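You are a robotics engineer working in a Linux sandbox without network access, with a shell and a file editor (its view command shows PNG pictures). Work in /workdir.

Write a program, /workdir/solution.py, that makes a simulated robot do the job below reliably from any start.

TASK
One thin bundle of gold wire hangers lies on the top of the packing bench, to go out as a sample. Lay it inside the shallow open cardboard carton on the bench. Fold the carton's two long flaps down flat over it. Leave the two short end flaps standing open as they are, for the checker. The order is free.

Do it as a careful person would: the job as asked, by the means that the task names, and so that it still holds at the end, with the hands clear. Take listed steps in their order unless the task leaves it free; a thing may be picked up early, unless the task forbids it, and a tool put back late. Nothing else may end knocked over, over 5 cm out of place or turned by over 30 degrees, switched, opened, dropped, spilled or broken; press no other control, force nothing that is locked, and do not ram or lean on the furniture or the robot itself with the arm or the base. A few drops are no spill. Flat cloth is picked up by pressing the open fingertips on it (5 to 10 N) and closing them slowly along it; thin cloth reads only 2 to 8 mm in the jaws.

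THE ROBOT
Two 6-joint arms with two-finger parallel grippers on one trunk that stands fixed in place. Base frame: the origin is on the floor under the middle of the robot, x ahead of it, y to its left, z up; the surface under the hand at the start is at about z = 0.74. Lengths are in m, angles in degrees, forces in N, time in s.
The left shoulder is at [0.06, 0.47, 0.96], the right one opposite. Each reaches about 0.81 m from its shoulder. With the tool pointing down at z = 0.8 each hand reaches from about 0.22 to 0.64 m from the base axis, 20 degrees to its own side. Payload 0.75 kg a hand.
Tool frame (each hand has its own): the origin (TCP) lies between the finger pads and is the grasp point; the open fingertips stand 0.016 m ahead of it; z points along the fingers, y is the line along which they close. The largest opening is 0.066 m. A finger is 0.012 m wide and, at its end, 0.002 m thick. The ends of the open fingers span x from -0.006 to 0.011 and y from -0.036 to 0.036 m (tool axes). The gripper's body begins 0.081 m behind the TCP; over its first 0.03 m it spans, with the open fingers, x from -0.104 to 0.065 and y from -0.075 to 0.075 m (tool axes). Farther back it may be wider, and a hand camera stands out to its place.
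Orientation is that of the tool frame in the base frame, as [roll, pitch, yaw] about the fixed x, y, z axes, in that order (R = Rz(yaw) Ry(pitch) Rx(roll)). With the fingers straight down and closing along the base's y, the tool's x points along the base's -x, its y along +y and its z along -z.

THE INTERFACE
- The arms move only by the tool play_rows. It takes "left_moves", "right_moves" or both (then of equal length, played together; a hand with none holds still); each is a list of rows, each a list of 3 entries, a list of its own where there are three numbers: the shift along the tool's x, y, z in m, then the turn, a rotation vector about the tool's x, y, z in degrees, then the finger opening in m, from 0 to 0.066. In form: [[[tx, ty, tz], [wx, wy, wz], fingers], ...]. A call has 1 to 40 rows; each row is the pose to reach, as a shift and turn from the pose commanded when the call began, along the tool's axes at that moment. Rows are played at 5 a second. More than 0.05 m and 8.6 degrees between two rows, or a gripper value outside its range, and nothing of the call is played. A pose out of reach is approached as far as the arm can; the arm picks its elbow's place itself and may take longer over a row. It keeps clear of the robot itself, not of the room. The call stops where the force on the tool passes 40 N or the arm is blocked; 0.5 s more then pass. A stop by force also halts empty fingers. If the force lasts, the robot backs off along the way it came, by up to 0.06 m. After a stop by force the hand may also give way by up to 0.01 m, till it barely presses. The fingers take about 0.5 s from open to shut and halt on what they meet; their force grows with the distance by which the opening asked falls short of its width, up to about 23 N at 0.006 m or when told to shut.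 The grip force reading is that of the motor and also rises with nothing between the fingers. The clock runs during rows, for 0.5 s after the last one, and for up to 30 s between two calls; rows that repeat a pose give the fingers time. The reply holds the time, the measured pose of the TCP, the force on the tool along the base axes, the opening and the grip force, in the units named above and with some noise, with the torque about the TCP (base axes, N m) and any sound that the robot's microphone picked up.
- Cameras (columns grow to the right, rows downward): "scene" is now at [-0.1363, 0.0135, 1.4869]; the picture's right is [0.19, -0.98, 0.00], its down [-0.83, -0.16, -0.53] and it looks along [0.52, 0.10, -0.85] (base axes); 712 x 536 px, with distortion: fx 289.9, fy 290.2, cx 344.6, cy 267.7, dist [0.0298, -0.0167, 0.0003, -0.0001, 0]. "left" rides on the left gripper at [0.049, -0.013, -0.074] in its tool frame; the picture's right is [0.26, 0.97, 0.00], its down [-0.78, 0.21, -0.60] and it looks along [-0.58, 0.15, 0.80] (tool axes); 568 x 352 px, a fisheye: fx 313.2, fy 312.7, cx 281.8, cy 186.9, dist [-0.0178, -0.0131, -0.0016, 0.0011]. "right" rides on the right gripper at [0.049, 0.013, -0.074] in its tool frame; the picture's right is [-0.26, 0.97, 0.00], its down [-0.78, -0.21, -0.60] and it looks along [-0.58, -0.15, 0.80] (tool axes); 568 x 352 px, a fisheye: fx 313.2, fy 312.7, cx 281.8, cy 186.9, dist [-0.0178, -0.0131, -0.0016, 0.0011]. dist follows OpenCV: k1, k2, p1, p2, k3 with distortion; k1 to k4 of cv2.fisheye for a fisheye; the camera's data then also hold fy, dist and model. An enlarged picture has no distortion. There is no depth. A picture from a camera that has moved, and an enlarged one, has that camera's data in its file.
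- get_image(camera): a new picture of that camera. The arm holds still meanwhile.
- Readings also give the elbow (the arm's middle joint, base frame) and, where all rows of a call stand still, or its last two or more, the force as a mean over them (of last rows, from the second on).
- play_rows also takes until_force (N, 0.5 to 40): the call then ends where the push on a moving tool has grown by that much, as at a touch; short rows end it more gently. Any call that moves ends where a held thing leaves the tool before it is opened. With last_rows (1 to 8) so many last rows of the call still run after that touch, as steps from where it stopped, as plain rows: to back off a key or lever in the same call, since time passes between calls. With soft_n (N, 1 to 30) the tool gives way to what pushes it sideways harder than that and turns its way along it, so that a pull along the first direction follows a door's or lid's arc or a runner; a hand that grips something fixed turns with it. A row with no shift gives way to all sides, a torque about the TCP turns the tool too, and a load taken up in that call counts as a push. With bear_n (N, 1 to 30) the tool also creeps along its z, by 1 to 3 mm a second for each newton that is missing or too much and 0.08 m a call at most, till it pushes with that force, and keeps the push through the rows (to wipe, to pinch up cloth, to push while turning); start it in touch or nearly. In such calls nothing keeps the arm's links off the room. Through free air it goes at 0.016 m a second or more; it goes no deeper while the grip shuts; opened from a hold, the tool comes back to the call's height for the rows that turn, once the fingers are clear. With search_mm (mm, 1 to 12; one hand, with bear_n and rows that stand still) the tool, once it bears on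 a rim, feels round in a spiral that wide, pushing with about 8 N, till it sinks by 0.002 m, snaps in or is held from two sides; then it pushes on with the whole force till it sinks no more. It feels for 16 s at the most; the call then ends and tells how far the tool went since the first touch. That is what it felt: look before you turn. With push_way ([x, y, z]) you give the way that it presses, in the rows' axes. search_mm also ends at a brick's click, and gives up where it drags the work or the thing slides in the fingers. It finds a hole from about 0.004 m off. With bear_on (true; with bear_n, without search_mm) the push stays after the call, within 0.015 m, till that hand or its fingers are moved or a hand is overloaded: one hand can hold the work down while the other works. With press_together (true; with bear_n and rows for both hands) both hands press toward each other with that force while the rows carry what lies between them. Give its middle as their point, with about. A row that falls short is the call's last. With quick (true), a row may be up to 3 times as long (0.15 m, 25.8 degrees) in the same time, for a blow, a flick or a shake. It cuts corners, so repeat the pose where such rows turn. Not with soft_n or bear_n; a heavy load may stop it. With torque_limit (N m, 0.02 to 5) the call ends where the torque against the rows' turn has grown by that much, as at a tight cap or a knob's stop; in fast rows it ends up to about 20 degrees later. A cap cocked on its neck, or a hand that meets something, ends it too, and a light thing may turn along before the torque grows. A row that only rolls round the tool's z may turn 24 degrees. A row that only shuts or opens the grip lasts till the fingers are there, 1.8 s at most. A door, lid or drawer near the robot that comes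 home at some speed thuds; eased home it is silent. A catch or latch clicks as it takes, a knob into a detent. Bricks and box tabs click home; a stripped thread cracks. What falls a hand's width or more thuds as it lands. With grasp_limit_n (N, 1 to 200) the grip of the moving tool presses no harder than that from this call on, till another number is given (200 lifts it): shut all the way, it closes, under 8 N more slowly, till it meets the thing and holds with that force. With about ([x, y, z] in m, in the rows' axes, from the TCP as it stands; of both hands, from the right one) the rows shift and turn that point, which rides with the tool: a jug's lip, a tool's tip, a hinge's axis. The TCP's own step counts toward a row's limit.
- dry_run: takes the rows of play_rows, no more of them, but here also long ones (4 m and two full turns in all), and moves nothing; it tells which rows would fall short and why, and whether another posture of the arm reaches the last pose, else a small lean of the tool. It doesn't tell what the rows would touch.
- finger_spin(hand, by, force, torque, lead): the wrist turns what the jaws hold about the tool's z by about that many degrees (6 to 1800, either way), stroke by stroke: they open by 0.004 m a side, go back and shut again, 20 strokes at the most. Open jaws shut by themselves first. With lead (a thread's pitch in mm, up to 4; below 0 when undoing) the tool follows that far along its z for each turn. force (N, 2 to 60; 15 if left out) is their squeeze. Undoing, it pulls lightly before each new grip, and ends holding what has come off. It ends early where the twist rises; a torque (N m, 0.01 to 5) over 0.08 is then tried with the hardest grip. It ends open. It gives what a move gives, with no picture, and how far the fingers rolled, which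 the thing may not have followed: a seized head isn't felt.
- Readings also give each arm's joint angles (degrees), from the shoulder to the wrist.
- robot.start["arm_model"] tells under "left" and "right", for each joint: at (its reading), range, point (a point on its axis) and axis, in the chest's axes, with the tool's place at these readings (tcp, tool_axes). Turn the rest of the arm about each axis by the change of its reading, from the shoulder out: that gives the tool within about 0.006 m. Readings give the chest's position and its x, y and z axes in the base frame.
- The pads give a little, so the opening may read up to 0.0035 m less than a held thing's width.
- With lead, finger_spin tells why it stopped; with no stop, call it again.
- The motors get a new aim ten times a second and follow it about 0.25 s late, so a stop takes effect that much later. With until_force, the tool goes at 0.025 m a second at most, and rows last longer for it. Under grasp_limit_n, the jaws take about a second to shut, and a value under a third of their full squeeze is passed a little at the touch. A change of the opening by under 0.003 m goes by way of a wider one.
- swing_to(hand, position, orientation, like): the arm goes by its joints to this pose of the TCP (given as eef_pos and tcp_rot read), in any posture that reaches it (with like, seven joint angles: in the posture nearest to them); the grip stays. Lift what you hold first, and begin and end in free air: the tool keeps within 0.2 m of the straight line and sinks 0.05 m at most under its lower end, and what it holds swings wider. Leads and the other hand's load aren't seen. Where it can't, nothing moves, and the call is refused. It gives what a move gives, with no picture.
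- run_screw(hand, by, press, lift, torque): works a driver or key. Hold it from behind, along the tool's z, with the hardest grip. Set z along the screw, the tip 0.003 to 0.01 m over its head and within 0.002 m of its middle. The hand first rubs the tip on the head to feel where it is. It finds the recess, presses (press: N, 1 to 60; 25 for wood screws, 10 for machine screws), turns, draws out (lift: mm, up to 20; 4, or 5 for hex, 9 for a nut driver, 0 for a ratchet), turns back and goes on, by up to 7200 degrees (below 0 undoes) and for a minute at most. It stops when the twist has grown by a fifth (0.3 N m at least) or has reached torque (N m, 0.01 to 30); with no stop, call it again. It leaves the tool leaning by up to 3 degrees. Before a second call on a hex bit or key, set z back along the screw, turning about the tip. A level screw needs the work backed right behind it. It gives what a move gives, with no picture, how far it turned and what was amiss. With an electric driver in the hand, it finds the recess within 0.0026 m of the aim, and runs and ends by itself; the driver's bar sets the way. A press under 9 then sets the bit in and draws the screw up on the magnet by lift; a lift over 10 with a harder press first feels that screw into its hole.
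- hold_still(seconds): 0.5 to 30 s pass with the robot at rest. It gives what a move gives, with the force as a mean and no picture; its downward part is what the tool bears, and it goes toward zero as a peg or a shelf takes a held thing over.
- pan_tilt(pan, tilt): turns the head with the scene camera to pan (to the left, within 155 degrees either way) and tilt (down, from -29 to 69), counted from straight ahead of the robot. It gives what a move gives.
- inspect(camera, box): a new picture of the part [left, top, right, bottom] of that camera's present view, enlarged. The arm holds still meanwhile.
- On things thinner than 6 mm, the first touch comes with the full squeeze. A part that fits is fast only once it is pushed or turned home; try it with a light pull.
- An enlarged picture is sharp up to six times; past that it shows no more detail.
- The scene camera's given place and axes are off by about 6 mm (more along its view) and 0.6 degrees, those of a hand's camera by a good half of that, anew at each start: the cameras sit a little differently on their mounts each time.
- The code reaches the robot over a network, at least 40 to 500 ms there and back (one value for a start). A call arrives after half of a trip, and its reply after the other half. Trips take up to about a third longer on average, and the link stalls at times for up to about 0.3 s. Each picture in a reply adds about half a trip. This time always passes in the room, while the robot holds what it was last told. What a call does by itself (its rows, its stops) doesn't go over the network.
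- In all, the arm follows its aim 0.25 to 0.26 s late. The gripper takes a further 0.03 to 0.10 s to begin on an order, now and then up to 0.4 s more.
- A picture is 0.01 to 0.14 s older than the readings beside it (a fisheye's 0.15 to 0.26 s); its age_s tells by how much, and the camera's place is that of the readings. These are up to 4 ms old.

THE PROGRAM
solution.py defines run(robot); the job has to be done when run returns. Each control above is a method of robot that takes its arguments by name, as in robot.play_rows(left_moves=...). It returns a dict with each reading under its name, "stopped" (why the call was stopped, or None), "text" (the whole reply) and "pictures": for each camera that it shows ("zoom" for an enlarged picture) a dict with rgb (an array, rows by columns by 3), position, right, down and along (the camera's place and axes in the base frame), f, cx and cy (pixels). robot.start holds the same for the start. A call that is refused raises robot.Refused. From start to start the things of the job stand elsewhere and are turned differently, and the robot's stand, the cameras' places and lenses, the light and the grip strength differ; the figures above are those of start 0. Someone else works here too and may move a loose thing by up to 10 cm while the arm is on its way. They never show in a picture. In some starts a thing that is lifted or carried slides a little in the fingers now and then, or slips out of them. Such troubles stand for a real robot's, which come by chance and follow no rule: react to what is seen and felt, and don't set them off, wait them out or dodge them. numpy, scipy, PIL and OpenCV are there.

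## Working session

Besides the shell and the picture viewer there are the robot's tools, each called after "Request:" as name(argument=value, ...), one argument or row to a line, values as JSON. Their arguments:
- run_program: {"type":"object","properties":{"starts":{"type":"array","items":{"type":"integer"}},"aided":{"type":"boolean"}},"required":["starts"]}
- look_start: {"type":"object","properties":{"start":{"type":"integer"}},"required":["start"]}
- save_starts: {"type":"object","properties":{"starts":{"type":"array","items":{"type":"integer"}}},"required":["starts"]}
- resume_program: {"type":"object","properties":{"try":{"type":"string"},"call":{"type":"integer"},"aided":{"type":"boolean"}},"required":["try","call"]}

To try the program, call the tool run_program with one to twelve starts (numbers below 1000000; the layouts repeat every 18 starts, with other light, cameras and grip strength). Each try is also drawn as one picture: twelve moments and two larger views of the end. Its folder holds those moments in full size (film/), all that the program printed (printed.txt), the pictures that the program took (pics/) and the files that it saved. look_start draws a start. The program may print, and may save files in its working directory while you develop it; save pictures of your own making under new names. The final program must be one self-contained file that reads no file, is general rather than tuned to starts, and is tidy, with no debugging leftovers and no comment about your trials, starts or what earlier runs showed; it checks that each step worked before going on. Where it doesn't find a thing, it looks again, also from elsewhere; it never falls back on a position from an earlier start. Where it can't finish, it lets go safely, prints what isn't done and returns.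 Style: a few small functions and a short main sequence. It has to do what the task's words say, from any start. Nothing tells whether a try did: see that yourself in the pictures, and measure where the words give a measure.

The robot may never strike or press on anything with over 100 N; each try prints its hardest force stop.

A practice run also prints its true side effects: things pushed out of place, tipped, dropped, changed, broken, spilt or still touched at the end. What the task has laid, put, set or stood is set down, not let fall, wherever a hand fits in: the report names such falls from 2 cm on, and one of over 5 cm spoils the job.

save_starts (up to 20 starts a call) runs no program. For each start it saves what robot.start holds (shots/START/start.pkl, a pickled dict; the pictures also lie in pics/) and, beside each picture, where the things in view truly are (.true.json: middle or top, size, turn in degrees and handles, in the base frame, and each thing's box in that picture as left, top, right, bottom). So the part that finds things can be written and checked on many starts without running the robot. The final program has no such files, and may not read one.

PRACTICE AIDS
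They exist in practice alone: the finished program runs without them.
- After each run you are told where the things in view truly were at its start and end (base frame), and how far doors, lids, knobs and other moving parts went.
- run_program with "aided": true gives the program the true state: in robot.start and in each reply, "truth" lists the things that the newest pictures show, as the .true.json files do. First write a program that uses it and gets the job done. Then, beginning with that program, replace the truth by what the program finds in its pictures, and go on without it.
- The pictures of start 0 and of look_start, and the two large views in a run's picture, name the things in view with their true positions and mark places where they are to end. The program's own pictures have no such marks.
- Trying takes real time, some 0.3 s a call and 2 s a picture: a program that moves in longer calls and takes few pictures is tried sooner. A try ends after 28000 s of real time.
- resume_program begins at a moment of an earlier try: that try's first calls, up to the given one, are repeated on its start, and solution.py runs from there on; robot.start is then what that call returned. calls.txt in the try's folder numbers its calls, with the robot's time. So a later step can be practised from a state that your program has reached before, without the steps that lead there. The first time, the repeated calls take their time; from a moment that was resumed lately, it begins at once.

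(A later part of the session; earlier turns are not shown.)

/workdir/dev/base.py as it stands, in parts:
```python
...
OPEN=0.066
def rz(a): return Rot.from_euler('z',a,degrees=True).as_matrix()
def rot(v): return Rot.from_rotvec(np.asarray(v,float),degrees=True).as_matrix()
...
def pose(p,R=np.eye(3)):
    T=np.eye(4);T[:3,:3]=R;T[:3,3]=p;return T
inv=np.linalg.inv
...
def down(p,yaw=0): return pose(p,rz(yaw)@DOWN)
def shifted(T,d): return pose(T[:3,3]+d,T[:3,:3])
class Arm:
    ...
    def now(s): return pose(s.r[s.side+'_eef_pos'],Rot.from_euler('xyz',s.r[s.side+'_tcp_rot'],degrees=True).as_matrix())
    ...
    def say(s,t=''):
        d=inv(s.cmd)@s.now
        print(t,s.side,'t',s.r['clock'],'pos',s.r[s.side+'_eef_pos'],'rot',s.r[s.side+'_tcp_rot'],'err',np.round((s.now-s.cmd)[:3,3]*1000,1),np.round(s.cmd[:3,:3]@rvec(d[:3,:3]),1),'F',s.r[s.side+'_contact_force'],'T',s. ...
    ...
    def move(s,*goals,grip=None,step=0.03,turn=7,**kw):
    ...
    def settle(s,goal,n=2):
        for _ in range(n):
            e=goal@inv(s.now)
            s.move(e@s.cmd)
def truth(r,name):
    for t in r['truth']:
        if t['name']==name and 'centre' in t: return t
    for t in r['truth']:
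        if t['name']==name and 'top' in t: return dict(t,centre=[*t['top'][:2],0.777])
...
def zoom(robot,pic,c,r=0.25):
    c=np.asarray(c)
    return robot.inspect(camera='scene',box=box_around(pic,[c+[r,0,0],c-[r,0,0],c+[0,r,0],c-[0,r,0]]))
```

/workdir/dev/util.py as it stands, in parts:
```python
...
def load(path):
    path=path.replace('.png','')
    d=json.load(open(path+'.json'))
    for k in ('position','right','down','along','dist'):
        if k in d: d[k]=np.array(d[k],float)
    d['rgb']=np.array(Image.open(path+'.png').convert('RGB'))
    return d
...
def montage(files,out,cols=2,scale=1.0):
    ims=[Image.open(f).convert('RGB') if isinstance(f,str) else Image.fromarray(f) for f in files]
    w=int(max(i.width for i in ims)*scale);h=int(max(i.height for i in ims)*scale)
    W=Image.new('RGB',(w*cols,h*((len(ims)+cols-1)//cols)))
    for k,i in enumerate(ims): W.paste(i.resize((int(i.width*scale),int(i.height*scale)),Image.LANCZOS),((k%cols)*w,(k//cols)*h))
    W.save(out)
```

Request:
run_program(
  starts=[0,5],
  aided=true,
)

```text
start 0: the program ran to its end; ended at 76 s after 42 calls; force stops 0; side effects: bundle tipped; picture: runs/006_start0/film.png
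truly, at the start (base frame, m): thin hanger bundle middle [0.378, 0.503, 0.754], turned -90.0 degrees; sample carton top [0.397, -0.067, 0.748], turned -72.0 degrees; sample carton back flap middle [0.503, -0.032, 0.864], turned to -10.0 degrees (shut 90.0, open 0.0); sample carton front flap middle [0.284, -0.104, 0.862], turned to -20.0 degrees (shut 90.0, open 0.0); sample carton left flap middle [0.323, 0.155, 0.853], turned to -30.0 degrees (shut 90.0, open 0.0); sample carton right flap middle [0.47, -0.289, 0.853], turned to -30.0 degrees (shut 90.0, open 0.0); marker pen middle [0.41, 0.305, 0.749], turned -35.0 degrees; sample carton middle [0.397, -0.067, 0.777], turned -72.0 degrees; rubber stamp middle [0.5, 0.3, 0.779], turned -90.0 degrees; old returns label middle [0.45, -0.46, 1.011], turned -86.0 degrees; lot card middle [0.415, 0.435, 0.74], turned -87.0 degrees; print key middle [0.659, 0.312, 0.832], slid to -0.0 (shut 0.0, open 0.003); printer power switch middle [0.658, 0.377, 0.834], slid to 0.0 (shut 0.0, open 0.016); sponge middle [0.53, 0.485, 0.756]; label printer middle [0.7, 0.34, 0.784], turned -90.0 degrees; wire hanger middle [0.725, 0.015, 0.887], turned -90.0 degrees
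truly, at the end (base frame, m): thin hanger bundle middle [0.388, -0.068, 0.761], turned 106.0 degrees; sample carton top [0.386, -0.071, 0.748], turned -74.0 degrees; sample carton back flap middle [0.493, -0.04, 0.864], turned to -10.0 degrees (shut 90.0, open 0.0); sample carton front flap middle [0.272, -0.104, 0.862], turned to -20.0 degrees (shut 90.0, open 0.0); old returns label middle [0.45, -0.46, 1.011], turned -86.0 degrees; lot card middle [0.415, 0.435, 0.74], turned -87.0 degrees; sample carton right flap middle [0.451, -0.296, 0.853], turned to -30.0 degrees (shut 90.0, open 0.0); sample carton left flap middle [0.321, 0.154, 0.853], turned to -30.0 degrees (shut 90.0, open 0.0); marker pen middle [0.41, 0.305, 0.749], turned -35.0 degrees; sponge middle [0.53, 0.485, 0.756]; rubber stamp middle [0.5, 0.3, 0.779], turned -90.0 degrees; sealed cardboard box middle [0.548, -0.522, 0.942], turned -92.0 degrees; printer power switch middle [0.658, 0.377, 0.834], slid to 0.0 (shut 0.0, open 0.016)
truly, parts that move: sample carton back flap turns from 90 (shut) to 0 (open) degrees: -10 at the start, -10 to -10 on the way, -10 at the end; sample carton front flap turns from 90 (shut) to 0 (open) degrees: -20 at the start, -20 to -20 on the way, -20 at the end; sample carton left flap turns from 90 (shut) to 0 (open) degrees: -30 at the start, -30 to -30 on the way, -30 at the end; sample carton right flap turns from 90 (shut) to 0 (open) degrees: -30 at the start, -30 to -30 on the way, -30 at the end; print key slides from 0 (shut) to 3 (open) mm: -0 at the start, -0 to -0 on the way, -0 at the end; printer power switch slides from 0 (shut) to 16 (open) mm: 0 at the start, 0 to 0 on the way, 0 at the end; label drawer slides from 0 (shut) to 340 (open)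 mm: 0 at the start, 0 to 0 on the way, 0 at the end
1] F [14.5, 11.8, -3.3] T [-0.26, 0.06, 0.1] w 0.0072 23.6 q [44.6, 27.8, 0.0, 99.4, 9.1, 35.2, -43.2] 
side t 62.3 centre err (bundle axes mm) [ 1. -1. -3.] v-axis [-1.1  3.7] w 0.0072 ([0.389, -0.071, 0.82], 104.0, 164, [0.301, -0.097, 0.803], [0.747, 0.893])
([('back ', -10.0), ('front', -20.0), ('right', -30.0), ('left ', -30.0)], {'name': 'sample carton', 'centre': [0.391, -0.069, 0.777], 'size': [0.425, 0.21, 0.075], 'yaw': -73.0, 'tilt': 0, 'foot_top_z': [0.74, 0.815]})
low right t 63.8 pos [0.3984, -0.1086, 0.8231] rot [-172.4, 18.8, -97.4] err [ 1.  -1.6  1.6] [-0.2 -0.1  0.1] F [1.9, 0.3, 0.3] T [-0.25, 0.09, 0.17] w 0.0072 23.2 q [44.8, 28.0, 0.0, 100.5, 9.9, 32.4, -44.1] 
low t 63.8 centre err (bundle axes mm) [ 0. -1. -3.] v-axis [-1.9  3.6] w 0.0072 ([0.389, -0.068, 0.817], 105.0, 164, [0.302, -0.095, 0.798], [0.747, 0.888])
low right t 65.2 pos [0.3962, -0.1098, 0.8002] rot [-175.2, 17.4, -98.3] err [-1.4 -2.8 -1.5] [-0.4  0.2  0.1] F [-10.8, -11.1, 0.0] T [0.19, -0.41, -0.05] w 0.0073 22.9 q [44.3, 31.3, 0.0, 99.3, 12.0, 33.2, -45.8] 
low t 65.2 centre err (bundle axes mm) [ 1. -2.  2.] v-axis [-1.7  6.5] w 0.0073 ([0.386, -0.07, 0.798], 105.0, 168, [0.298, -0.097, 0.779], [0.748, 0.849])
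low right t 66.6 pos [0.3952, -0.1099, 0.7813] rot [-177.9, 16.3, -99.3] err [-2.5 -3.  -0.6] [-0.2  0.3 -0.1] F [-11.9, -10.6, 1.2] T [0.08, -0.31, -0.07] w 0.0074 23.0 q [43.9, 34.5, 0.0, 97.5, 14.1, 34.4, -47.3] 
low t 66.6 centre err (bundle axes mm) [ 2. -2.  4.] v-axis [-1.2  8.7] w 0.0074 ([0.385, -0.071, 0.782], 106.0, 170, [0.296, -0.097, 0.764], [0.748, 0.817])
low right t 68.1 pos [0.3974, -0.107, 0.7689] rot [-180.0, 15.5, -99.9] err [-0.5 -0.1  6.8] [ 0.1 -0.1 -0.1] F [-15.1, -16.2, 8.8] T [0.2, -0.25, -0.13] w 0.0072 23.4 q [43.4, 37.3, 0.0, 94.8, 15.6, 36.4, -48.4] 
low t 68.1 centre err (bundle axes mm) [ 3. -2.  6.] v-axis [-1.2  7.2] w 0.0072 ([0.387, -0.069, 0.771], 106.0, 174, [0.298, -0.095, 0.759], [0.748, 0.794])
open t 70.4 centre err (bundle axes mm) [ 3. -3. -4.] v-axis [-1.7  0.7] w 0.0301 ([0.388, -0.068, 0.761], 106.0, 180, [0.299, -0.095, 0.759], [0.748, 0.775])
end t 75.3 centre err (bundle axes mm) [-313. -118. -299.] v-axis [-54.9  14.7] w 0.0301 ([0.388, -0.068, 0.761], 106.0, 180, [0.299, -0.095, 0.759], [0.748, 0.775])
([('back ', -10.0), ('front', -20.0), ('right', -30.0), ('left ', -30.0)], {'name': 'sample carton', 'top': [0.386, -0.071, 0.748], 'size': [0.409, 0.194], 'yaw': -74.0, 'centre': [0.386, -0.071, 0.777]})

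start 5: the program ran to its end; ended at 25 s after 14 calls; force stops 0; side effects: none; picture: runs/006_start5/film.png
truly, at the start (base frame, m): thin hanger bundle middle [0.428, 0.503, 0.754], turned -90.0 degrees; sample carton top [0.46, -0.132, 0.748], turned 174.0 degrees; sample carton back flap middle [0.447, -0.243, 0.864], turned to -10.0 degrees (shut 90.0, open 0.0); sample carton front flap middle [0.473, -0.014, 0.862], turned to -20.0 degrees (shut 90.0, open 0.0); sample carton right flap middle [0.227, -0.105, 0.853], turned to -30.0 degrees (shut 90.0, open 0.0); old returns label middle [0.5, -0.46, 1.011], turned -86.0 degrees; sample carton middle [0.46, -0.132, 0.777], turned 174.0 degrees; marker pen middle [0.46, 0.305, 0.749], turned -35.0 degrees; rubber stamp middle [0.55, 0.3, 0.779], turned -90.0 degrees; sample carton left flap middle [0.693, -0.159, 0.853], turned to -30.0 degrees (shut 90.0, open 0.0); sealed cardboard box middle [0.598, -0.522, 0.942], turned -92.0 degrees; lot card middle [0.465, 0.435, 0.74], turned -87.0 degrees; print key middle [0.709, 0.312, 0.832], slid to -0.0 (shut 0.0, open 0.003)
truly, at the end (base frame, m): thin hanger bundle middle [0.41, 0.501, 0.754], turned -93.0 degrees; sample carton top [0.46, -0.132, 0.748], turned 174.0 degrees; sample carton back flap middle [0.447, -0.243, 0.864], turned to -10.0 degrees (shut 90.0, open 0.0); sample carton front flap middle [0.473, -0.014, 0.862], turned to -20.0 degrees (shut 90.0, open 0.0); sample carton right flap middle [0.227, -0.105, 0.853], turned to -30.0 degrees (shut 90.0, open 0.0); sample carton middle [0.46, -0.132, 0.777], turned 174.0 degrees; old returns label middle [0.5, -0.46, 1.011], turned -86.0 degrees; marker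 pen middle [0.46, 0.305, 0.749], turned -35.0 degrees; sample carton left flap middle [0.693, -0.159, 0.853], turned to -30.0 degrees (shut 90.0, open 0.0); rubber stamp middle [0.55, 0.3, 0.779], turned -90.0 degrees
truly, parts that move: sample carton back flap turns from 90 (shut) to 0 (open) degrees: -10 at the start, -10 to -10 on the way, -10 at the end; sample carton front flap turns from 90 (shut) to 0 (open) degrees: -20 at the start, -20 to -20 on the way, -20 at the end; sample carton right flap turns from 90 (shut) to 0 (open) degrees: -30 at the start, -30 to -30 on the way, -30 at the end; sample carton left flap turns from 90 (shut) to 0 (open) degrees: -30 at the start, -30 to -30 on the way, -30 at the end; print key slides from 0 (shut) to 3 (open) mm: -0 at the start, -0 to -0 on the way, -0 at the end; printer power switch slides from 0 (shut) to 16 (open) mm: 0 at the start, 0 to 0 on the way, 0 at the end
down left t 14.2 pos [0.3363, 0.5022, 0.7569] rot [179.8, -0.3, -89.6] err [ 4.1 -4.   3.3] [-1.1 -0.7  0.3] F [2.6, 1.1, 8.7] T [-0.12, 0.3, 0.08] w 0.05 0.0 q [-6.8, 18.0, 0.0, 136.4, 0.7, 25.9, 82.8] 
([0.428, 0.503, 0.754], -90.0, 0, [0.335, 0.503, 0.756], [0.74, 0.768])
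shut left t 16.2 pos [0.3362, 0.5022, 0.756] rot [179.9, -0.3, -89.1] err [ 4.  -4.   2.4] [-1.1 -0.8  0.8] F [4.9, 1.2, 7.2] T [-0.01, 0.12, 0.16] w 0.0073 32.6 q [-6.9, 18.1, 0.0, 136.5, 0.8, 25.6, 83.3] 
shut t 16.2 centre err (bundle axes mm) [ 2. -1.  2.] v-axis [ 2.1 -1.1] w 0.0073 ([0.428, 0.502, 0.754], -91.0, 0, [0.335, 0.504, 0.756], [0.74, 0.768])
lift t 17.9 centre err (bundle axes mm) [ 3. -1. -6.] v-axis [ 3.3 -5.8] w 0.0068 ([0.416, 0.499, 0.777], -93.0, 7, [0.324, 0.504, 0.791], [0.75, 0.803])
STOP stopped in row 8 (left hand): the held thing left the tool; the commanded pose is now the measured one
 left t 20.0 pos [0.334, 0.5017, 0.9406] rot [179.5, -0.9, -90.0] err [0. 0. 0.] [ 0. -0. -0.] F [0.8, -1.2, 4.8] T [-0.13, 0.12, 0.06] w 0.0 26.1 q [-7.1, -10.2, 0.0, 125.0, 0.9, 65.9, 82.4] stopped in row 8 (left hand): the held thing left the tool; the commanded pose is now the measured one
mid t 20.0 centre err (bundle axes mm) [  -2.  -15. -182.] v-axis [ 2.4 -0.8] w 0.0 ([0.41, 0.501, 0.754], -93.0, 0, [0.317, 0.505, 0.756], [0.74, 0.768])
H left t 24.7 pos [0.3295, 0.0165, 1.0083] rot [-94.0, -25.1, -169.9] err [  0.6   5.2 -11.8] [1.6 0.9 0.4] F [-7.0, 9.5, 4.2] T [0.37, 0.02, 0.06] w 0.0 26.0 q [46.8, 15.8, 0.0, 119.1, 133.0, 51.3, -33.6] 
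H t 24.7 centre err (bundle axes mm) [-257. -286.  455.] v-axis [-51.2 -10.9] w 0.0 ([0.41, 0.501, 0.754], -93.0, 0, [0.317, 0.505, 0.756], [0.74, 0.768])
LOST
```

```bash
cd /workdir; cat runs/006_start0/printed.txt | cut -c1-260 | head -24; cd dev; python3 -c "
from util import *
L=pickle.load(open('../runs/006_start0/log.pkl','rb'));print([l['tag'] for l in L])
montage([l['pic']['rgb'] for l in L if l['tag'] in ('wide','hover0.21','hover0.14','hover0.075','down','laid')],'/tmp/a.png',2,1)"
```

```text
down left t 15.6 pos [0.2869, 0.5024, 0.7575] rot [-180.0, 0.3, 89.6] err [ 4.3 -3.9  3.8] [-0.9 -0.7  0.1] F [2.0, 0.6, 5.3] T [-0.06, 0.3, 0.05] w 0.0501 0.2 q [-8.3, 13.1, 0.0, 146.7, 0.6, 20.2, -99.3] 
([0.378, 0.503, 0.754], -90.0, 0, [0.285, 0.503, 0.756], [0.74, 0.768])
shut left t 17.6 pos [0.2865, 0.5024, 0.7569] rot [-179.9, 0.3, 90.2] err [ 3.9 -3.9  3.2] [-0.9 -0.6  0.7] F [-1.5, -1.5, 7.5] T [0.15, 0.25, 0.1] w 0.0074 23.4 q [-8.3, 13.2, 0.0, 146.8, 0.6, 20.2, -98.7] 
shut t 17.6 centre err (bundle axes mm) [-0.  1.  1.] v-axis [ 0.2 -1.1] w 0.0074 ([0.38, 0.503, 0.754], -90.0, 0, [0.286, 0.503, 0.756], [0.74, 0.768])
lift t 19.5 centre err (bundle axes mm) [  1.   0. -12.] v-axis [ 2.  -8.4] w 0.0086 ([0.367, 0.499, 0.776], -93.0, 9, [0.275, 0.503, 0.794], [0.747, 0.805])
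mid t 24.7 centre err (bundle axes mm) [  4.  -6. -16.] v-axis [ 1.8 -9.2] w 0.0086 ([0.36, 0.216, 1.011], -26.0, 8, [0.318, 0.133, 1.026], [0.973, 1.048])
H left t 28.6 pos [0.3294, 0.0043, 1.2117] rot [-93.8, 25.5, -173.8] err [ 1.3 -0.1 -8.7] [ 1.5  0.2 -0.2] F [2.9, -0.9, -1.3] T [-0.03, 0.17, -0.32] w 0.0071 23.1 q [47.9, 0.7, 0.0, 96.0, 93.8, 34.4, -32.5] 
H t 28.6 centre err (bundle axes mm) [-7.  6. -2.] v-axis [1.9 0.7] w 0.0071 ([0.366, 0.009, 1.119], 7.0, 85, [0.324, -0.003, 1.202], [0.941, 1.296])
pre right t 33.2 pos [0.3198, -0.0868, 1.1053] rot [86.3, -0.4, 172.7] err [-2.  -2.1  2.6] [-0.  -0.1 -0.1] F [-7.1, -6.8, 2.2] T [-0.38, -0.02, -0.26] w 0.0659 0.0 q [38.4, -1.6, 0.0, 125.9, 123.1, 56.4, -45.8] 
in right t 37.1 pos [0.332, 0.0025, 1.1106] rot [86.5, -0.3, 172.7] err [-1.4 -3.3  1.9] [ 0.1 -0.2  0.1] F [-8.6, -12.6, -0.8] T [0.18, -0.13, 0.31] w 0.0659 0.1 q [48.1, 9.5, 0.0, 110.0, 128.9, 46.8, -47.1] 
shut right t 39.6 pos [0.3335, 0.0049, 1.1028] rot [87.5, -0.4, 172.5] err [ 0.1 -0.9 -5.9] [-0.9  0.  -0.1] F [-5.1, -7.8, 0.7] T [-0.03, -0.01, 0.07] w 0.0067 23.3 q [48.2, 10.3, 0.0, 109.9, 128.8, 46.3, -47.2] 
both t 39.6 centre err (bundle axes mm) [ 6. -2.  4.] v-axis [-1.7 -2.4] w 0.0067 ([0.366, 0.009, 1.118], 6.0, 84, [0.325, -0.004, 1.201], [0.941, 1.295])
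took right t 46.7 pos [0.3341, 0.0051, 1.0994] rot [87.8, -0.9, 172.5] err [ 0.7 -0.7 -9.3] [-1.1  0.6 -0.1] F [-2.9, -2.9, 0.0] T [0.28, 0.12, 0.15] w 0.0067 23.1 q [48.2, 10.6, 0.0, 109.9, 128.8, 46.2, -46.9] 
took t 46.7 centre err (bundle axes mm) [ 6. -1.  4.] v-axis [-1.4 -5.1] w 0.0067 ([0.367, 0.009, 1.114], 5.0, 81, [0.328, -0.008, 1.197], [0.939, 1.288])
hover right t 55.5 pos [0.413, -0.1052, 0.9702] rot [-172.3, 18.1, -94.4] err [-0.9 -0.1 -1.3] [-0.9 -0.2  0.9] F [2.1, 2.4, 0.0] T [-0.54, -0.21, 0.06] w 0.0073 23.3 q [43.5, 18.4, 0.0, 84.7, 7.2, 58.5, -43.7] 
hover t 55.5 centre err (bundle axes mm) [ 3.  0. -5.] v-axis [-1.2  3.1] w 0.0073 ([0.404, -0.067, 0.962], 107.0, 162, [0.317, -0.098, 0.944], [0.881, 1.043])
fix [ -1.   2. -59.] -1.8
0.21 right t 57.8 pos [0.4115, -0.1054, 0.912] rot [-172.2, 18.3, -96.0] err [ 0.2 -1.9 -0.5] [-0.7 -0.2  1. ] F [2.5, 2.1, -0.3] T [-0.5, -0.14, 0.08] w 0.0073 23.1 q [43.8, 21.5, 0.0, 91.6, 7.5, 48.1, -43.0] 
0.21 t 57.8 centre err (bundle axes mm) [ 2.  0. -4.] v-axis [-1.6  3. ] w 0.0073 ([0.403, -0.066, 0.904], 105.0, 162, [0.316, -0.095, 0.886], [0.823, 0.985])
([('back ', -10.0), ('front', -20.0), ('right', -30.0), ('left ', -30.0)], {'name': 'sample carton', 'centre': [0.397, -0.067, 0.777], 'size': [0.425, 0.21, 0.075], 'yaw': -72.0, 'tilt': 0, 'foot_top_z': [0.74, 0.815]})
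fix [ -0.   1. -71.] -0.4
0.14 right t 60.4 pos [0.4108, -0.1049, 0.8412] rot [-172.3, 18.4, -96.6] err [ 0.  -2.2 -0.3] [-0.6 -0.2  0.9] F [2.7, 3.6, 0.0] T [-0.5, -0.17, 0.11] w 0.0073 23.2 q [44.0, 27.8, 0.0, 96.4, 9.0, 37.0, -44.4] 
0.14 t 60.4 centre err (bundle axes mm) [ 1. -1. -3.] v-axis [-1.6  3.6] w 0.0073 ([0.401, -0.065, 0.834], 105.0, 162, [0.314, -0.093, 0.815], [0.754, 0.913])
([('back ', -10.0), ('front', -20.0), ('right', -30.0), ('left ', -30.0)], {'name': 'sample carton', 'centre': [0.397, -0.067, 0.777], 'size': [0.425, 0.21, 0.075], 'yaw': -72.0, 'tilt': 0, 'foot_top_z': [0.74, 0.815]})
['wide', 'carton', 'bundle', 'above', 'handover', 'handover', 'in', 'took', 'hover0.21', 'hover0.14', 'hover0.075', 'down', 'laid']
```

View /tmp/a.png

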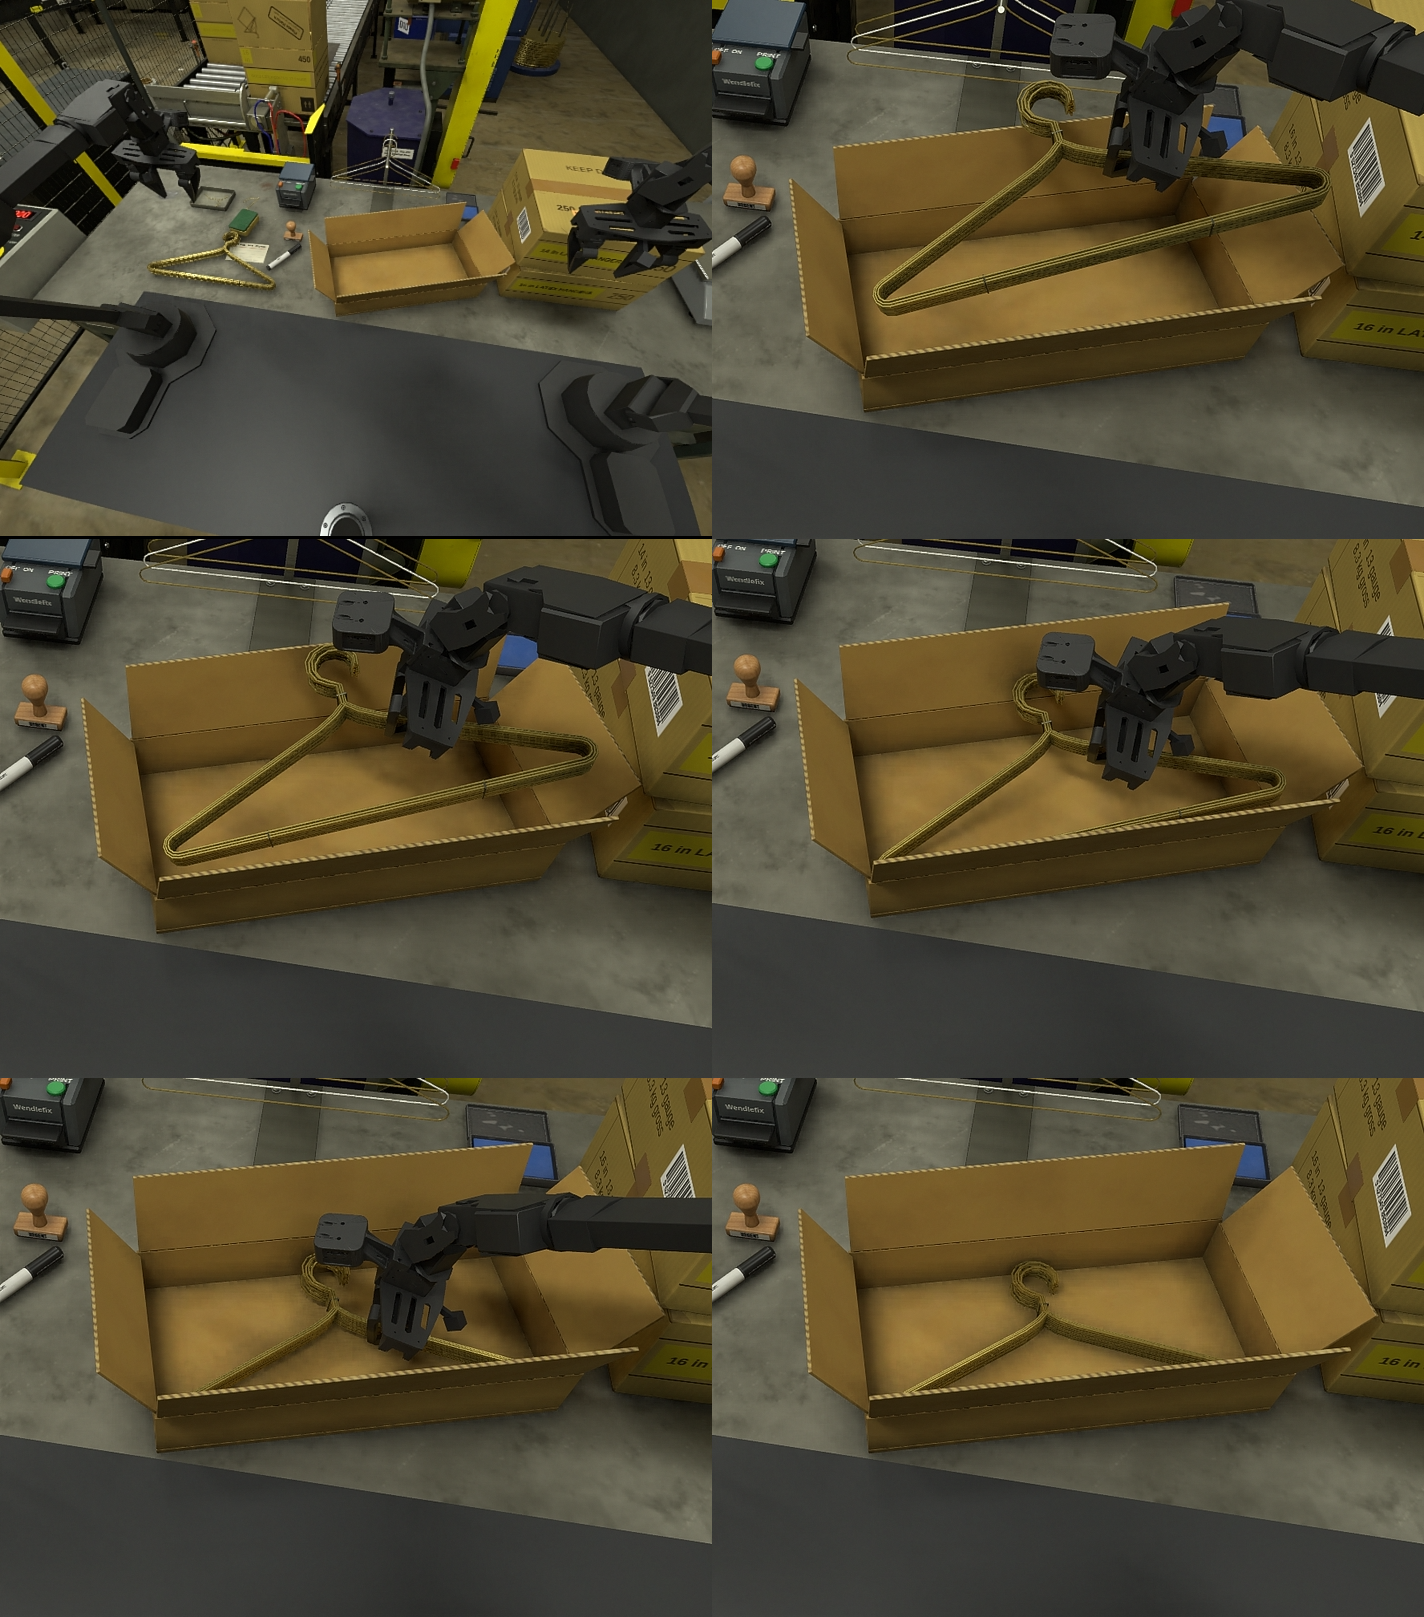

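```bash
cd /workdir/dev && cat > e4.py <<'EOF'
def hold(p,along,lean): return pose(p,rz(along)@rot([0,lean,0])@np.diag([1.,-1,-1]))
NAME='thin hanger bundle'
def tb(r):
    b=truth(r,NAME)
    return None if b is None else (b['centre'],b['yaw'],b['tilt'],b['handles'][0],b['foot_top_z'])
def cmp(tag,arm,G):
    b=truth(arm.r,NAME)
    if b is None: print(tag,'unseen');return
    B=arm.now@inv(G)
    v=np.array(b['centre'])-b['handles'][0]
    print(tag,'t',arm.r['clock'],'err',np.round(B[:3,:3].T@(b['centre']-B[:3,3])*1000),'v',np.round(np.degrees(B[:3,:3].T@v/0.093),1)[[0,2]],'w',arm.width,tb(arm.r))
def flaps(r): return [(t['name'][14:19],t['now']) for t in r['truth'] if 'flap' in t['name']], truth(r,'sample carton')
LOG=[]
def snap(robot,tag,r):
    for k,p in r['pictures'].items():
        LOG.append(dict(tag=tag,cam=k,pic=p,truth=r.get('truth'),L=ARMS[0].now,R=ARMS[1].now))
    return r
ARMS=[]
LP=down([0.30,0.45,1.08]);RP=down([0.2,-0.33,1.12])
GL=hold([-0.025,-0.093,0.007],180,35);GR=hold([0.045,-0.003,0.005],-25,18)
def run(robot):
    L=Arm(robot,'left');R=Arm(robot,'right');ARMS[:]=[L,R]
    try:
        for k in range(3):
            R.move(shifted(R.cmd,[0,0,max(0,1.0-R.cmd[2,3])]),RP,grip=OPEN);L.move(shifted(L.cmd,[0,0,max(0,1.0-L.cmd[2,3])]),LP,grip=OPEN)
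            if job(robot,L,R): break
            print('LOST')
    finally: pickle.dump(LOG,open('log.pkl','wb'))
def carton(r):
    c=truth(r,'sample carton')
    opts=[pose([*c['centre'][:2],0.761],rz(c['yaw']+a)) for a in (0,180)]
    return min(opts,key=lambda C:np.linalg.norm((hoverat(C)@GR@[0,0,-0.2,1])[:3]-[0.06,-0.47,0.96]))
def hoverat(C): return shifted(C,[0,0,0.21])@pose([0,0.006,0],rot([8,0,0]))
def job(robot,L,R):
    robot.pan_tilt(pan=10,tilt=54)
    r=snap(robot,'wide',robot.get_image(camera='scene'));pic=r['pictures']['scene']
    c=truth(r,'sample carton');b=truth(r,NAME)
    snap(robot,'carton',zoom(robot,pic,[*c['centre'][:2],0.82],0.3))
    snap(robot,'bundle',zoom(robot,pic,b['centre'],0.24))
    if b['centre'][1]<0.25: print('OUT OF REACH',tb(r));return True
    for k in range(3):
        B=pose(b['centre'],rz(b['yaw']))
        L.move(shifted(B@GL,[0,0,0.15]),shifted(B@GL,[0,0,0.05]),grip=0.05);L.settle(shifted(B@GL,[0,0,0.05]),1)
        r=snap(robot,'above',zoom(robot,pic,b['centre'],0.28));b2=truth(r,NAME)
        if np.linalg.norm(np.subtract(b2['centre'],b['centre']))<0.003: break
        print('MOVED',b,b2);b=b2
    L.move(shifted(L.cmd,[0,0,-0.05]),step=0.012);L.say('down');print(tb(L.r))
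    L.move(grip=0);L.say('shut');cmp('shut',L,GL)
    H=pose([0.37,0.03,0.985],rz(-90))
    if not L.move(shifted(L.cmd,[0,0,0.05]),step=0.012):L.say();return
    cmp('lift',L,GL)
    if not L.move(shifted(B,[0,0,0.24])@GL,step=0.025,turn=6):L.say();return
    cmp('up',L,GL)
    if not L.move(H@pose([0,0,0.012],rot([8,0,0]))@GL,step=0.025,turn=6):L.say();return
    L.say('H');cmp('H',L,GL)
    if L.width<0.003: return
    r=snap(robot,'held',zoom(robot,pic,H[:3,3],0.27));b=truth(r,NAME)
    Hn=pose(b['centre'],rz(b['yaw']))
    pre=Hn@GR@pose([0,0,-0.06])
    R.move(shifted(pre,[0,-0.1,0.03]),pre,grip=0.05);R.settle(pre,1);R.say('pre')
    snap(robot,'handover',robot.get_image(camera='right'))
    snap(robot,'handover',zoom(robot,pic,H[:3,3],0.27))
    R.move(R.cmd@pose([0,0,0.04]),step=0.015);R.settle(Hn@GR,1);R.say('in')
    R.move(grip=0);R.say('shut');cmp('both',R,GR)
    snap(robot,'both',zoom(robot,pic,H[:3,3],0.27))
    if R.width<0.003: print('MISSED');return True
    L.move(grip=0.06);L.move(L.cmd@pose([0,0,-0.06]));L.move(LP)
    R.r=L.r;R.say('took');cmp('took',R,GR)
    r=snap(robot,'took',robot.get_image(camera='scene'));C=carton(r)
    hover=hoverat(C)
    if not R.move(shifted(hover,[0,0,0.03])@GR,hover@GR,step=0.025,turn=6):R.say();return
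    R.settle(hover@GR,1);R.say('hover');cmp('hover',R,GR)
    if R.width<0.003: return
    for z in (0.21,0.14):
        r=snap(robot,'hover%g'%z,zoom(robot,pic,[*C[:2,3],0.8+z/2],0.3));b=truth(r,NAME)
        want=shifted(C,[0,0,z-0.07])@pose([0,0.006,0])
        v=np.array(b['centre'])-b['handles'][0]
        dy=(np.degrees(np.arctan2(C[1,1],C[0,1]))-np.degrees(np.arctan2(v[1],v[0]))+180)%360-180
        print('fix',np.round((want[:3,3]-b['centre'])*1000),round(dy,1))
        R.move(pose(want[:3,3],rz(dy))@pose(-np.array(b['centre']))@R.cmd,step=0.012);cmp(z,R,GR)
    R.move(shifted(R.cmd,-0.012*C[:3,1]),step=0.005);cmp('side',R,GR)
    for k in range(4):
        P=(R.cmd@inv(GR))[:3,3]
        R.move(pose(P+[0,0,-0.02],rot(-2.7*C[:3,0]*(k>0)))@pose(-P)@R.cmd,step=0.007);R.say('low');cmp('low',R,GR)
    R.move(grip=0.03);cmp('open',R,GR)
    R.move(shifted(R.cmd,[0,0,0.22]),RP);print(flaps(R.r))
    snap(robot,'laid',zoom(robot,pic,[*C[:2,3],0.82],0.3))
    return True
EOF
cat base.py e4.py > ../solution.py
```

```text
(no output)
```

Request:
run_program(
  starts=[0,5],
  aided=true,
)

```text
start 0: the program ran to its end; ended at 58 s after 35 calls; force stops 1, the hardest at 40 N; side effects: bundle was dropped, not set down; picture: runs/007_start0/film.png
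truly, at the start (base frame, m): thin hanger bundle middle [0.378, 0.503, 0.754], turned -90.0 degrees; sample carton top [0.397, -0.067, 0.748], turned -72.0 degrees; sample carton back flap middle [0.503, -0.032, 0.864], turned to -10.0 degrees (shut 90.0, open 0.0); sample carton front flap middle [0.284, -0.104, 0.862], turned to -20.0 degrees (shut 90.0, open 0.0); sample carton left flap middle [0.323, 0.155, 0.853], turned to -30.0 degrees (shut 90.0, open 0.0); sample carton right flap middle [0.47, -0.289, 0.853], turned to -30.0 degrees (shut 90.0, open 0.0); marker pen middle [0.41, 0.305, 0.749], turned -35.0 degrees; sample carton middle [0.397, -0.067, 0.777], turned -72.0 degrees; rubber stamp middle [0.5, 0.3, 0.779], turned -90.0 degrees; old returns label middle [0.45, -0.46, 1.011], turned -86.0 degrees; lot card middle [0.415, 0.435, 0.74], turned -87.0 degrees; print key middle [0.659, 0.312, 0.832], slid to -0.0 (shut 0.0, open 0.003); printer power switch middle [0.658, 0.377, 0.834], slid to 0.0 (shut 0.0, open 0.016); sponge middle [0.53, 0.485, 0.756]; label printer middle [0.7, 0.34, 0.784], turned -90.0 degrees; wire hanger middle [0.725, 0.015, 0.887], turned -90.0 degrees
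truly, at the end (base frame, m): thin hanger bundle middle [0.412, 0.02, 0.83], turned -88.0 degrees; sample carton top [0.385, -0.114, 0.748], turned -61.0 degrees; sample carton back flap middle [0.516, -0.042, 0.824], turned to -81.6 degrees (shut 90.0, open 0.0); sample carton front flap middle [0.278, -0.173, 0.86], turned to -23.7 degrees (shut 90.0, open 0.0); old returns label middle [0.45, -0.46, 1.011], turned -86.0 degrees; lot card middle [0.414, 0.434, 0.74], turned -87.0 degrees; marker pen middle [0.41, 0.305, 0.749], turned -35.0 degrees; sample carton right flap middle [0.487, -0.302, 0.859], turned to -4.2 degrees (shut 90.0, open 0.0); sponge middle [0.53, 0.485, 0.756]; rubber stamp middle [0.5, 0.3, 0.779], turned -90.0 degrees; sealed cardboard box middle [0.548, -0.522, 0.942], turned -92.0 degrees; printer power switch middle [0.658, 0.377, 0.834], slid to 0.0 (shut 0.0, open 0.016)
truly, parts that move: sample carton back flap turns from 90 (shut) to 0 (open) degrees: -10 at the start, -81.6 to -10 on the way, -81.6 at the end; sample carton front flap turns from 90 (shut) to 0 (open) degrees: -20 at the start, -23.7 to -20 on the way, -23.7 at the end; sample carton left flap turns from 90 (shut) to 0 (open) degrees: -30 at the start, -30 to 107.1 on the way, 107.1 at the end; sample carton right flap turns from 90 (shut) to 0 (open) degrees: -30 at the start, -30 to -4.2 on the way, -4.2 at the end; print key slides from 0 (shut) to 3 (open) mm: -0 at the start, -0 to -0 on the way, -0 at the end; printer power switch slides from 0 (shut) to 16 (open) mm: 0 at the start, 0 to 0 on the way, 0 at the end; label drawer slides from 0 (shut) to 340 (open) mm: 0 at the start, 0 to 0 on the way, 0 at the end
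opped in row 1 (left hand): the force on the tool passed its limit at 40 N (the readings are from after the stop); the commanded pose is now the measured one
shut t 17.6 err [ -2. -10.  -1.] v [ 1.  -0.4] w 0.007 ([0.367, 0.503, 0.754], -90.0, 0, [0.273, 0.504, 0.756], [0.74, 0.768])
lift t 19.5 err [  4. -11. -17.] v [ 4.4 -7. ] w 0.0079 ([0.362, 0.495, 0.78], -95.0, 13, [0.27, 0.502, 0.794], [0.719, 0.84])
up t 21.9 err [ -1.  -7. -28.] v [ 1.7 -6.1] w 0.0078 ([0.365, 0.502, 0.952], -97.0, 34, [0.272, 0.505, 0.965], [0.822, 1.083])
H left t 26.6 pos [0.2711, 0.0636, 0.9722] rot [172.1, 32.0, 85.6] err [ -5.8   8.6 -18.8] [2.7 1.3 0.2] F [-6.1, 13.5, -7.7] T [0.5, 0.64, 0.0] w 0.0079 23.2 q [57.4, 3.7, 0.0, 108.9, 19.4, 38.1, -46.9] 
H t 26.6 err [ 11.  -4. -16.] v [ 2.4 -3.5] w 0.0079 ([0.362, 0.028, 0.958], -90.0, 35, [0.269, 0.032, 0.953], [0.829, 1.088])
pre right t 31.8 pos [0.3496, -0.0335, 1.0212] rot [-179.9, 17.9, -114.9] err [-3.1  1.3  2.9] [-0.4 -0.2  0.2] F [-6.7, -7.9, -1.7] T [-0.36, 0.19, -0.07] w 0.0501 0.1 q [55.3, 21.0, 0.0, 70.3, 3.1, 71.1, -10.4] 
in right t 35.3 pos [0.3603, -0.0183, 0.9626] rot [179.9, 18.2, -115.3] err [1.9 1.1 6.5] [ 0.2 -0.5 -0.2] F [2.2, 3.7, 5.9] T [-0.35, 0.14, -0.01] w 0.0501 0.0 q [55.3, 26.0, 0.0, 73.8, 3.5, 62.3, -10.7] 
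shut right t 37.3 pos [0.356, -0.0153, 0.9614] rot [179.0, 18.3, -115.9] err [-2.4  4.1  5.3] [ 0.7  0.2 -0.5] F [-4.1, -2.3, 2.6] T [0.19, 0.05, -0.18] w 0.0077 23.4 q [55.6, 26.1, 0.0, 73.9, 4.1, 62.1, -10.1] 
both t 37.3 err [5. 5. 1.] v [1.8 3.8] w 0.0077 ([0.364, 0.025, 0.958], -90.0, 34, [0.271, 0.029, 0.953], [0.829, 1.088])
STOP stopped in row 1 (right hand): the held thing left the tool; the commanded pose is now the measured one
took right t 45.0 pos [0.3592, -0.0178, 0.9545] rot [179.5, 17.5, -115.3] err [ 0.8  1.6 -1.6] [-0.3  0.1 -0.1] F [0.3, 0.7, -0.5] T [0.13, -0.01, -0.05] w 0.0 15.5 q [55.3, 26.8, 0.0, 73.9, 3.7, 62.2, -10.7] 
took t 45.0 err [   7.   51. -119.] v [ 0.5 11.1] w 0.0 ([0.412, 0.02, 0.83], -88.0, 19, [0.32, 0.021, 0.813], [0.747, 0.913])
hover right t 49.3 pos [0.4092, -0.1519, 0.9731] rot [-172.7, 21.2, -83.7] err [ 0.6  3.3 -2.6] [-0.   0.7 -0.3] F [10.6, 7.8, 3.4] T [-0.26, 0.33, 0.11] w 0.0 16.3 q [36.3, 12.6, 0.0, 93.3, 16.9, 57.8, -65.7] 
hover t 49.3 err [-104.   63. -149.] v [27.9  3.9] w 0.0 ([0.412, 0.02, 0.83], -88.0, 19, [0.32, 0.021, 0.813], [0.747, 0.913])
LOST
OUT OF REACH ([0.412, 0.02, 0.83], -88.0, 19, [0.32, 0.021, 0.813], [0.747, 0.913])

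start 5: the program ran to its end; ended at 70 s after 47 calls; force stops 1, the hardest at 40 N; side effects: bundle was dropped, not set down; picture: runs/007_start5/film.png
truly, at the start (base frame, m): thin hanger bundle middle [0.428, 0.503, 0.754], turned -90.0 degrees; sample carton top [0.46, -0.132, 0.748], turned 174.0 degrees; sample carton back flap middle [0.447, -0.243, 0.864], turned to -10.0 degrees (shut 90.0, open 0.0); sample carton front flap middle [0.473, -0.014, 0.862], turned to -20.0 degrees (shut 90.0, open 0.0); sample carton right flap middle [0.227, -0.105, 0.853], turned to -30.0 degrees (shut 90.0, open 0.0); old returns label middle [0.5, -0.46, 1.011], turned -86.0 degrees; sample carton middle [0.46, -0.132, 0.777], turned 174.0 degrees; marker pen middle [0.46, 0.305, 0.749], turned -35.0 degrees; rubber stamp middle [0.55, 0.3, 0.779], turned -90.0 degrees; sample carton left flap middle [0.693, -0.159, 0.853], turned to -30.0 degrees (shut 90.0, open 0.0); sealed cardboard box middle [0.598, -0.522, 0.942], turned -92.0 degrees; lot card middle [0.465, 0.435, 0.74], turned -87.0 degrees; print key middle [0.709, 0.312, 0.832], slid to -0.0 (shut 0.0, open 0.003)
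truly, at the end (base frame, m): thin hanger bundle middle [0.411, -0.003, 0.826], turned -137.0 degrees; sample carton top [0.46, -0.132, 0.748], turned 174.0 degrees; sample carton back flap middle [0.447, -0.243, 0.864], turned to -10.0 degrees (shut 90.0, open 0.0); sample carton front flap middle [0.466, -0.076, 0.826], turned to 78.8 degrees (shut 90.0, open 0.0); old returns label middle [0.5, -0.46, 1.011], turned -86.0 degrees; sample carton right flap middle [0.211, -0.104, 0.837], turned to -58.6 degrees (shut 90.0, open 0.0); lot card middle [0.465, 0.435, 0.74], turned -87.0 degrees; marker pen middle [0.46, 0.305, 0.749], turned -35.0 degrees; rubber stamp middle [0.55, 0.3, 0.779], turned -90.0 degrees; sponge middle [0.58, 0.485, 0.756]
truly, parts that move: sample carton back flap turns from 90 (shut) to 0 (open) degrees: -10 at the start, -10 to -10 on the way, -10 at the end; sample carton front flap turns from 90 (shut) to 0 (open) degrees: -20 at the start, -20 to 78.8 on the way, 78.8 at the end; sample carton right flap turns from 90 (shut) to 0 (open) degrees: -30 at the start, -58.6 to -30 on the way, -58.6 at the end; sample carton left flap turns from 90 (shut) to 0 (open) degrees: -30 at the start, -30 to -30 on the way, -30 at the end; print key slides from 0 (shut) to 3 (open) mm: -0 at the start, -0 to -0 on the way, -0 at the end; printer power switch slides from 0 (shut) to 16 (open) mm: 0 at the start, 0 to 0 on the way, 0 at the end
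0.18, 0.34] w 0.0071 33.0 q [-39.8, 25.9, 0.0, 134.5, 32.7, 50.7, -161.0] 
shut t 36.4 err [-1.  1.  3.] v [ 1.  -0.8] w 0.0071 ([0.363, 0.508, 0.754], -94.0, 0, [0.27, 0.515, 0.756], [0.74, 0.767])
lift t 38.1 err [ 3. -1. -9.] v [ 3.9 -4. ] w 0.0062 ([0.358, 0.504, 0.781], -98.0, 5, [0.266, 0.516, 0.79], [0.751, 0.811])
up t 40.3 err [ -4.  -4. -17.] v [ 2.6 -5.9] w 0.0069 ([0.357, 0.512, 0.963], -97.0, 8, [0.265, 0.522, 0.976], [0.923, 1.003])
H left t 45.0 pos [0.275, 0.0628, 0.9734] rot [171.9, 32.1, 85.8] err [ -1.9   7.8 -17.6] [2.6 1.1 0.5] F [-8.3, 13.1, -9.0] T [0.35, 0.71, -0.1] w 0.0071 32.9 q [57.1, 4.1, 0.0, 108.3, 19.4, 38.3, -47.0] 
H t 45.0 err [-15.  -0. -32.] v [ 2.9 -5.6] w 0.0071 ([0.372, 0.055, 0.945], -93.0, 12, [0.278, 0.059, 0.943], [0.886, 1.004])
pre right t 49.6 pos [0.3579, -0.0063, 1.0066] rot [-180.0, 17.6, -118.0] err [ 1.8 -1.1 -3.6] [-0.7  0.4 -0. ] F [-11.7, -18.4, -5.9] T [0.31, -0.15, 0.0] w 0.05 0.0 q [56.7, 27.4, 0.0, 62.9, 1.6, 72.1, -5.6] 
in right t 52.1 pos [0.3664, 0.0094, 0.9499] rot [-179.9, 18.2, -118.1] err [2.4 0.7 1.9] [-0.1 -0.2 -0.2] F [1.5, 2.0, 5.8] T [-0.22, 0.21, 0.03] w 0.05 0.0 q [56.9, 32.1, 0.0, 66.1, 1.6, 63.7, -5.5] 
shut right t 54.0 pos [0.3667, 0.0089, 0.9466] rot [179.8, 18.1, -119.4] err [ 2.7  0.2 -1.4] [-0.   0.1 -1.4] F [-1.5, -5.3, 3.3] T [-0.1, 0.37, -0.17] w 0.008 33.4 q [56.9, 32.2, 0.0, 66.6, 1.6, 63.2, -4.3] 
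both t 54.0 err [ 1. -1.  4.] v [-1.9  2. ] w 0.008 ([0.372, 0.053, 0.946], -92.0, 13, [0.279, 0.057, 0.943], [0.885, 1.007])
took right t 60.7 pos [0.3651, 0.0087, 0.9375] rot [-179.6, 17.1, -117.5] err [  1.1  -0.  -10.5] [-1.2  0.1  0.3] F [-2.1, -2.8, -0.4] T [-0.11, -0.47, -0.04] w 0.0078 32.8 q [57.0, 33.1, 0.0, 66.6, 1.4, 63.4, -5.9] 
took t 60.7 err [  4.   1. -31.] v [ 1.  -3.7] w 0.0078 ([0.371, 0.049, 0.901], -92.0, 34, [0.278, 0.055, 0.907], [0.778, 1.025])
STOP stopped in row 9 (right hand): the force on the tool passed its limit at 40 N (the readings are from after the stop); the commanded pose is now the measured one
 right t 63.4 pos [0.3846, -0.0549, 0.9226] rot [-172.3, 13.1, -157.7] err [0. 0. 0.] [-0. -0.  0.] F [2.1, 1.6, 0.5] T [-0.7, 0.13, -0.09] w 0.0076 32.9 q [57.1, 32.3, 0.0, 70.5, -14.5, 71.4, 39.7] stopped in row 9 (right hand): the force on the tool passed its limit at 40 N (the readings are from after the stop); the commanded pose is now the measured one
LOST
OUT OF REACH ([0.411, -0.003, 0.826], -137.0, 20, [0.345, 0.06, 0.808], [0.739, 0.914])
```

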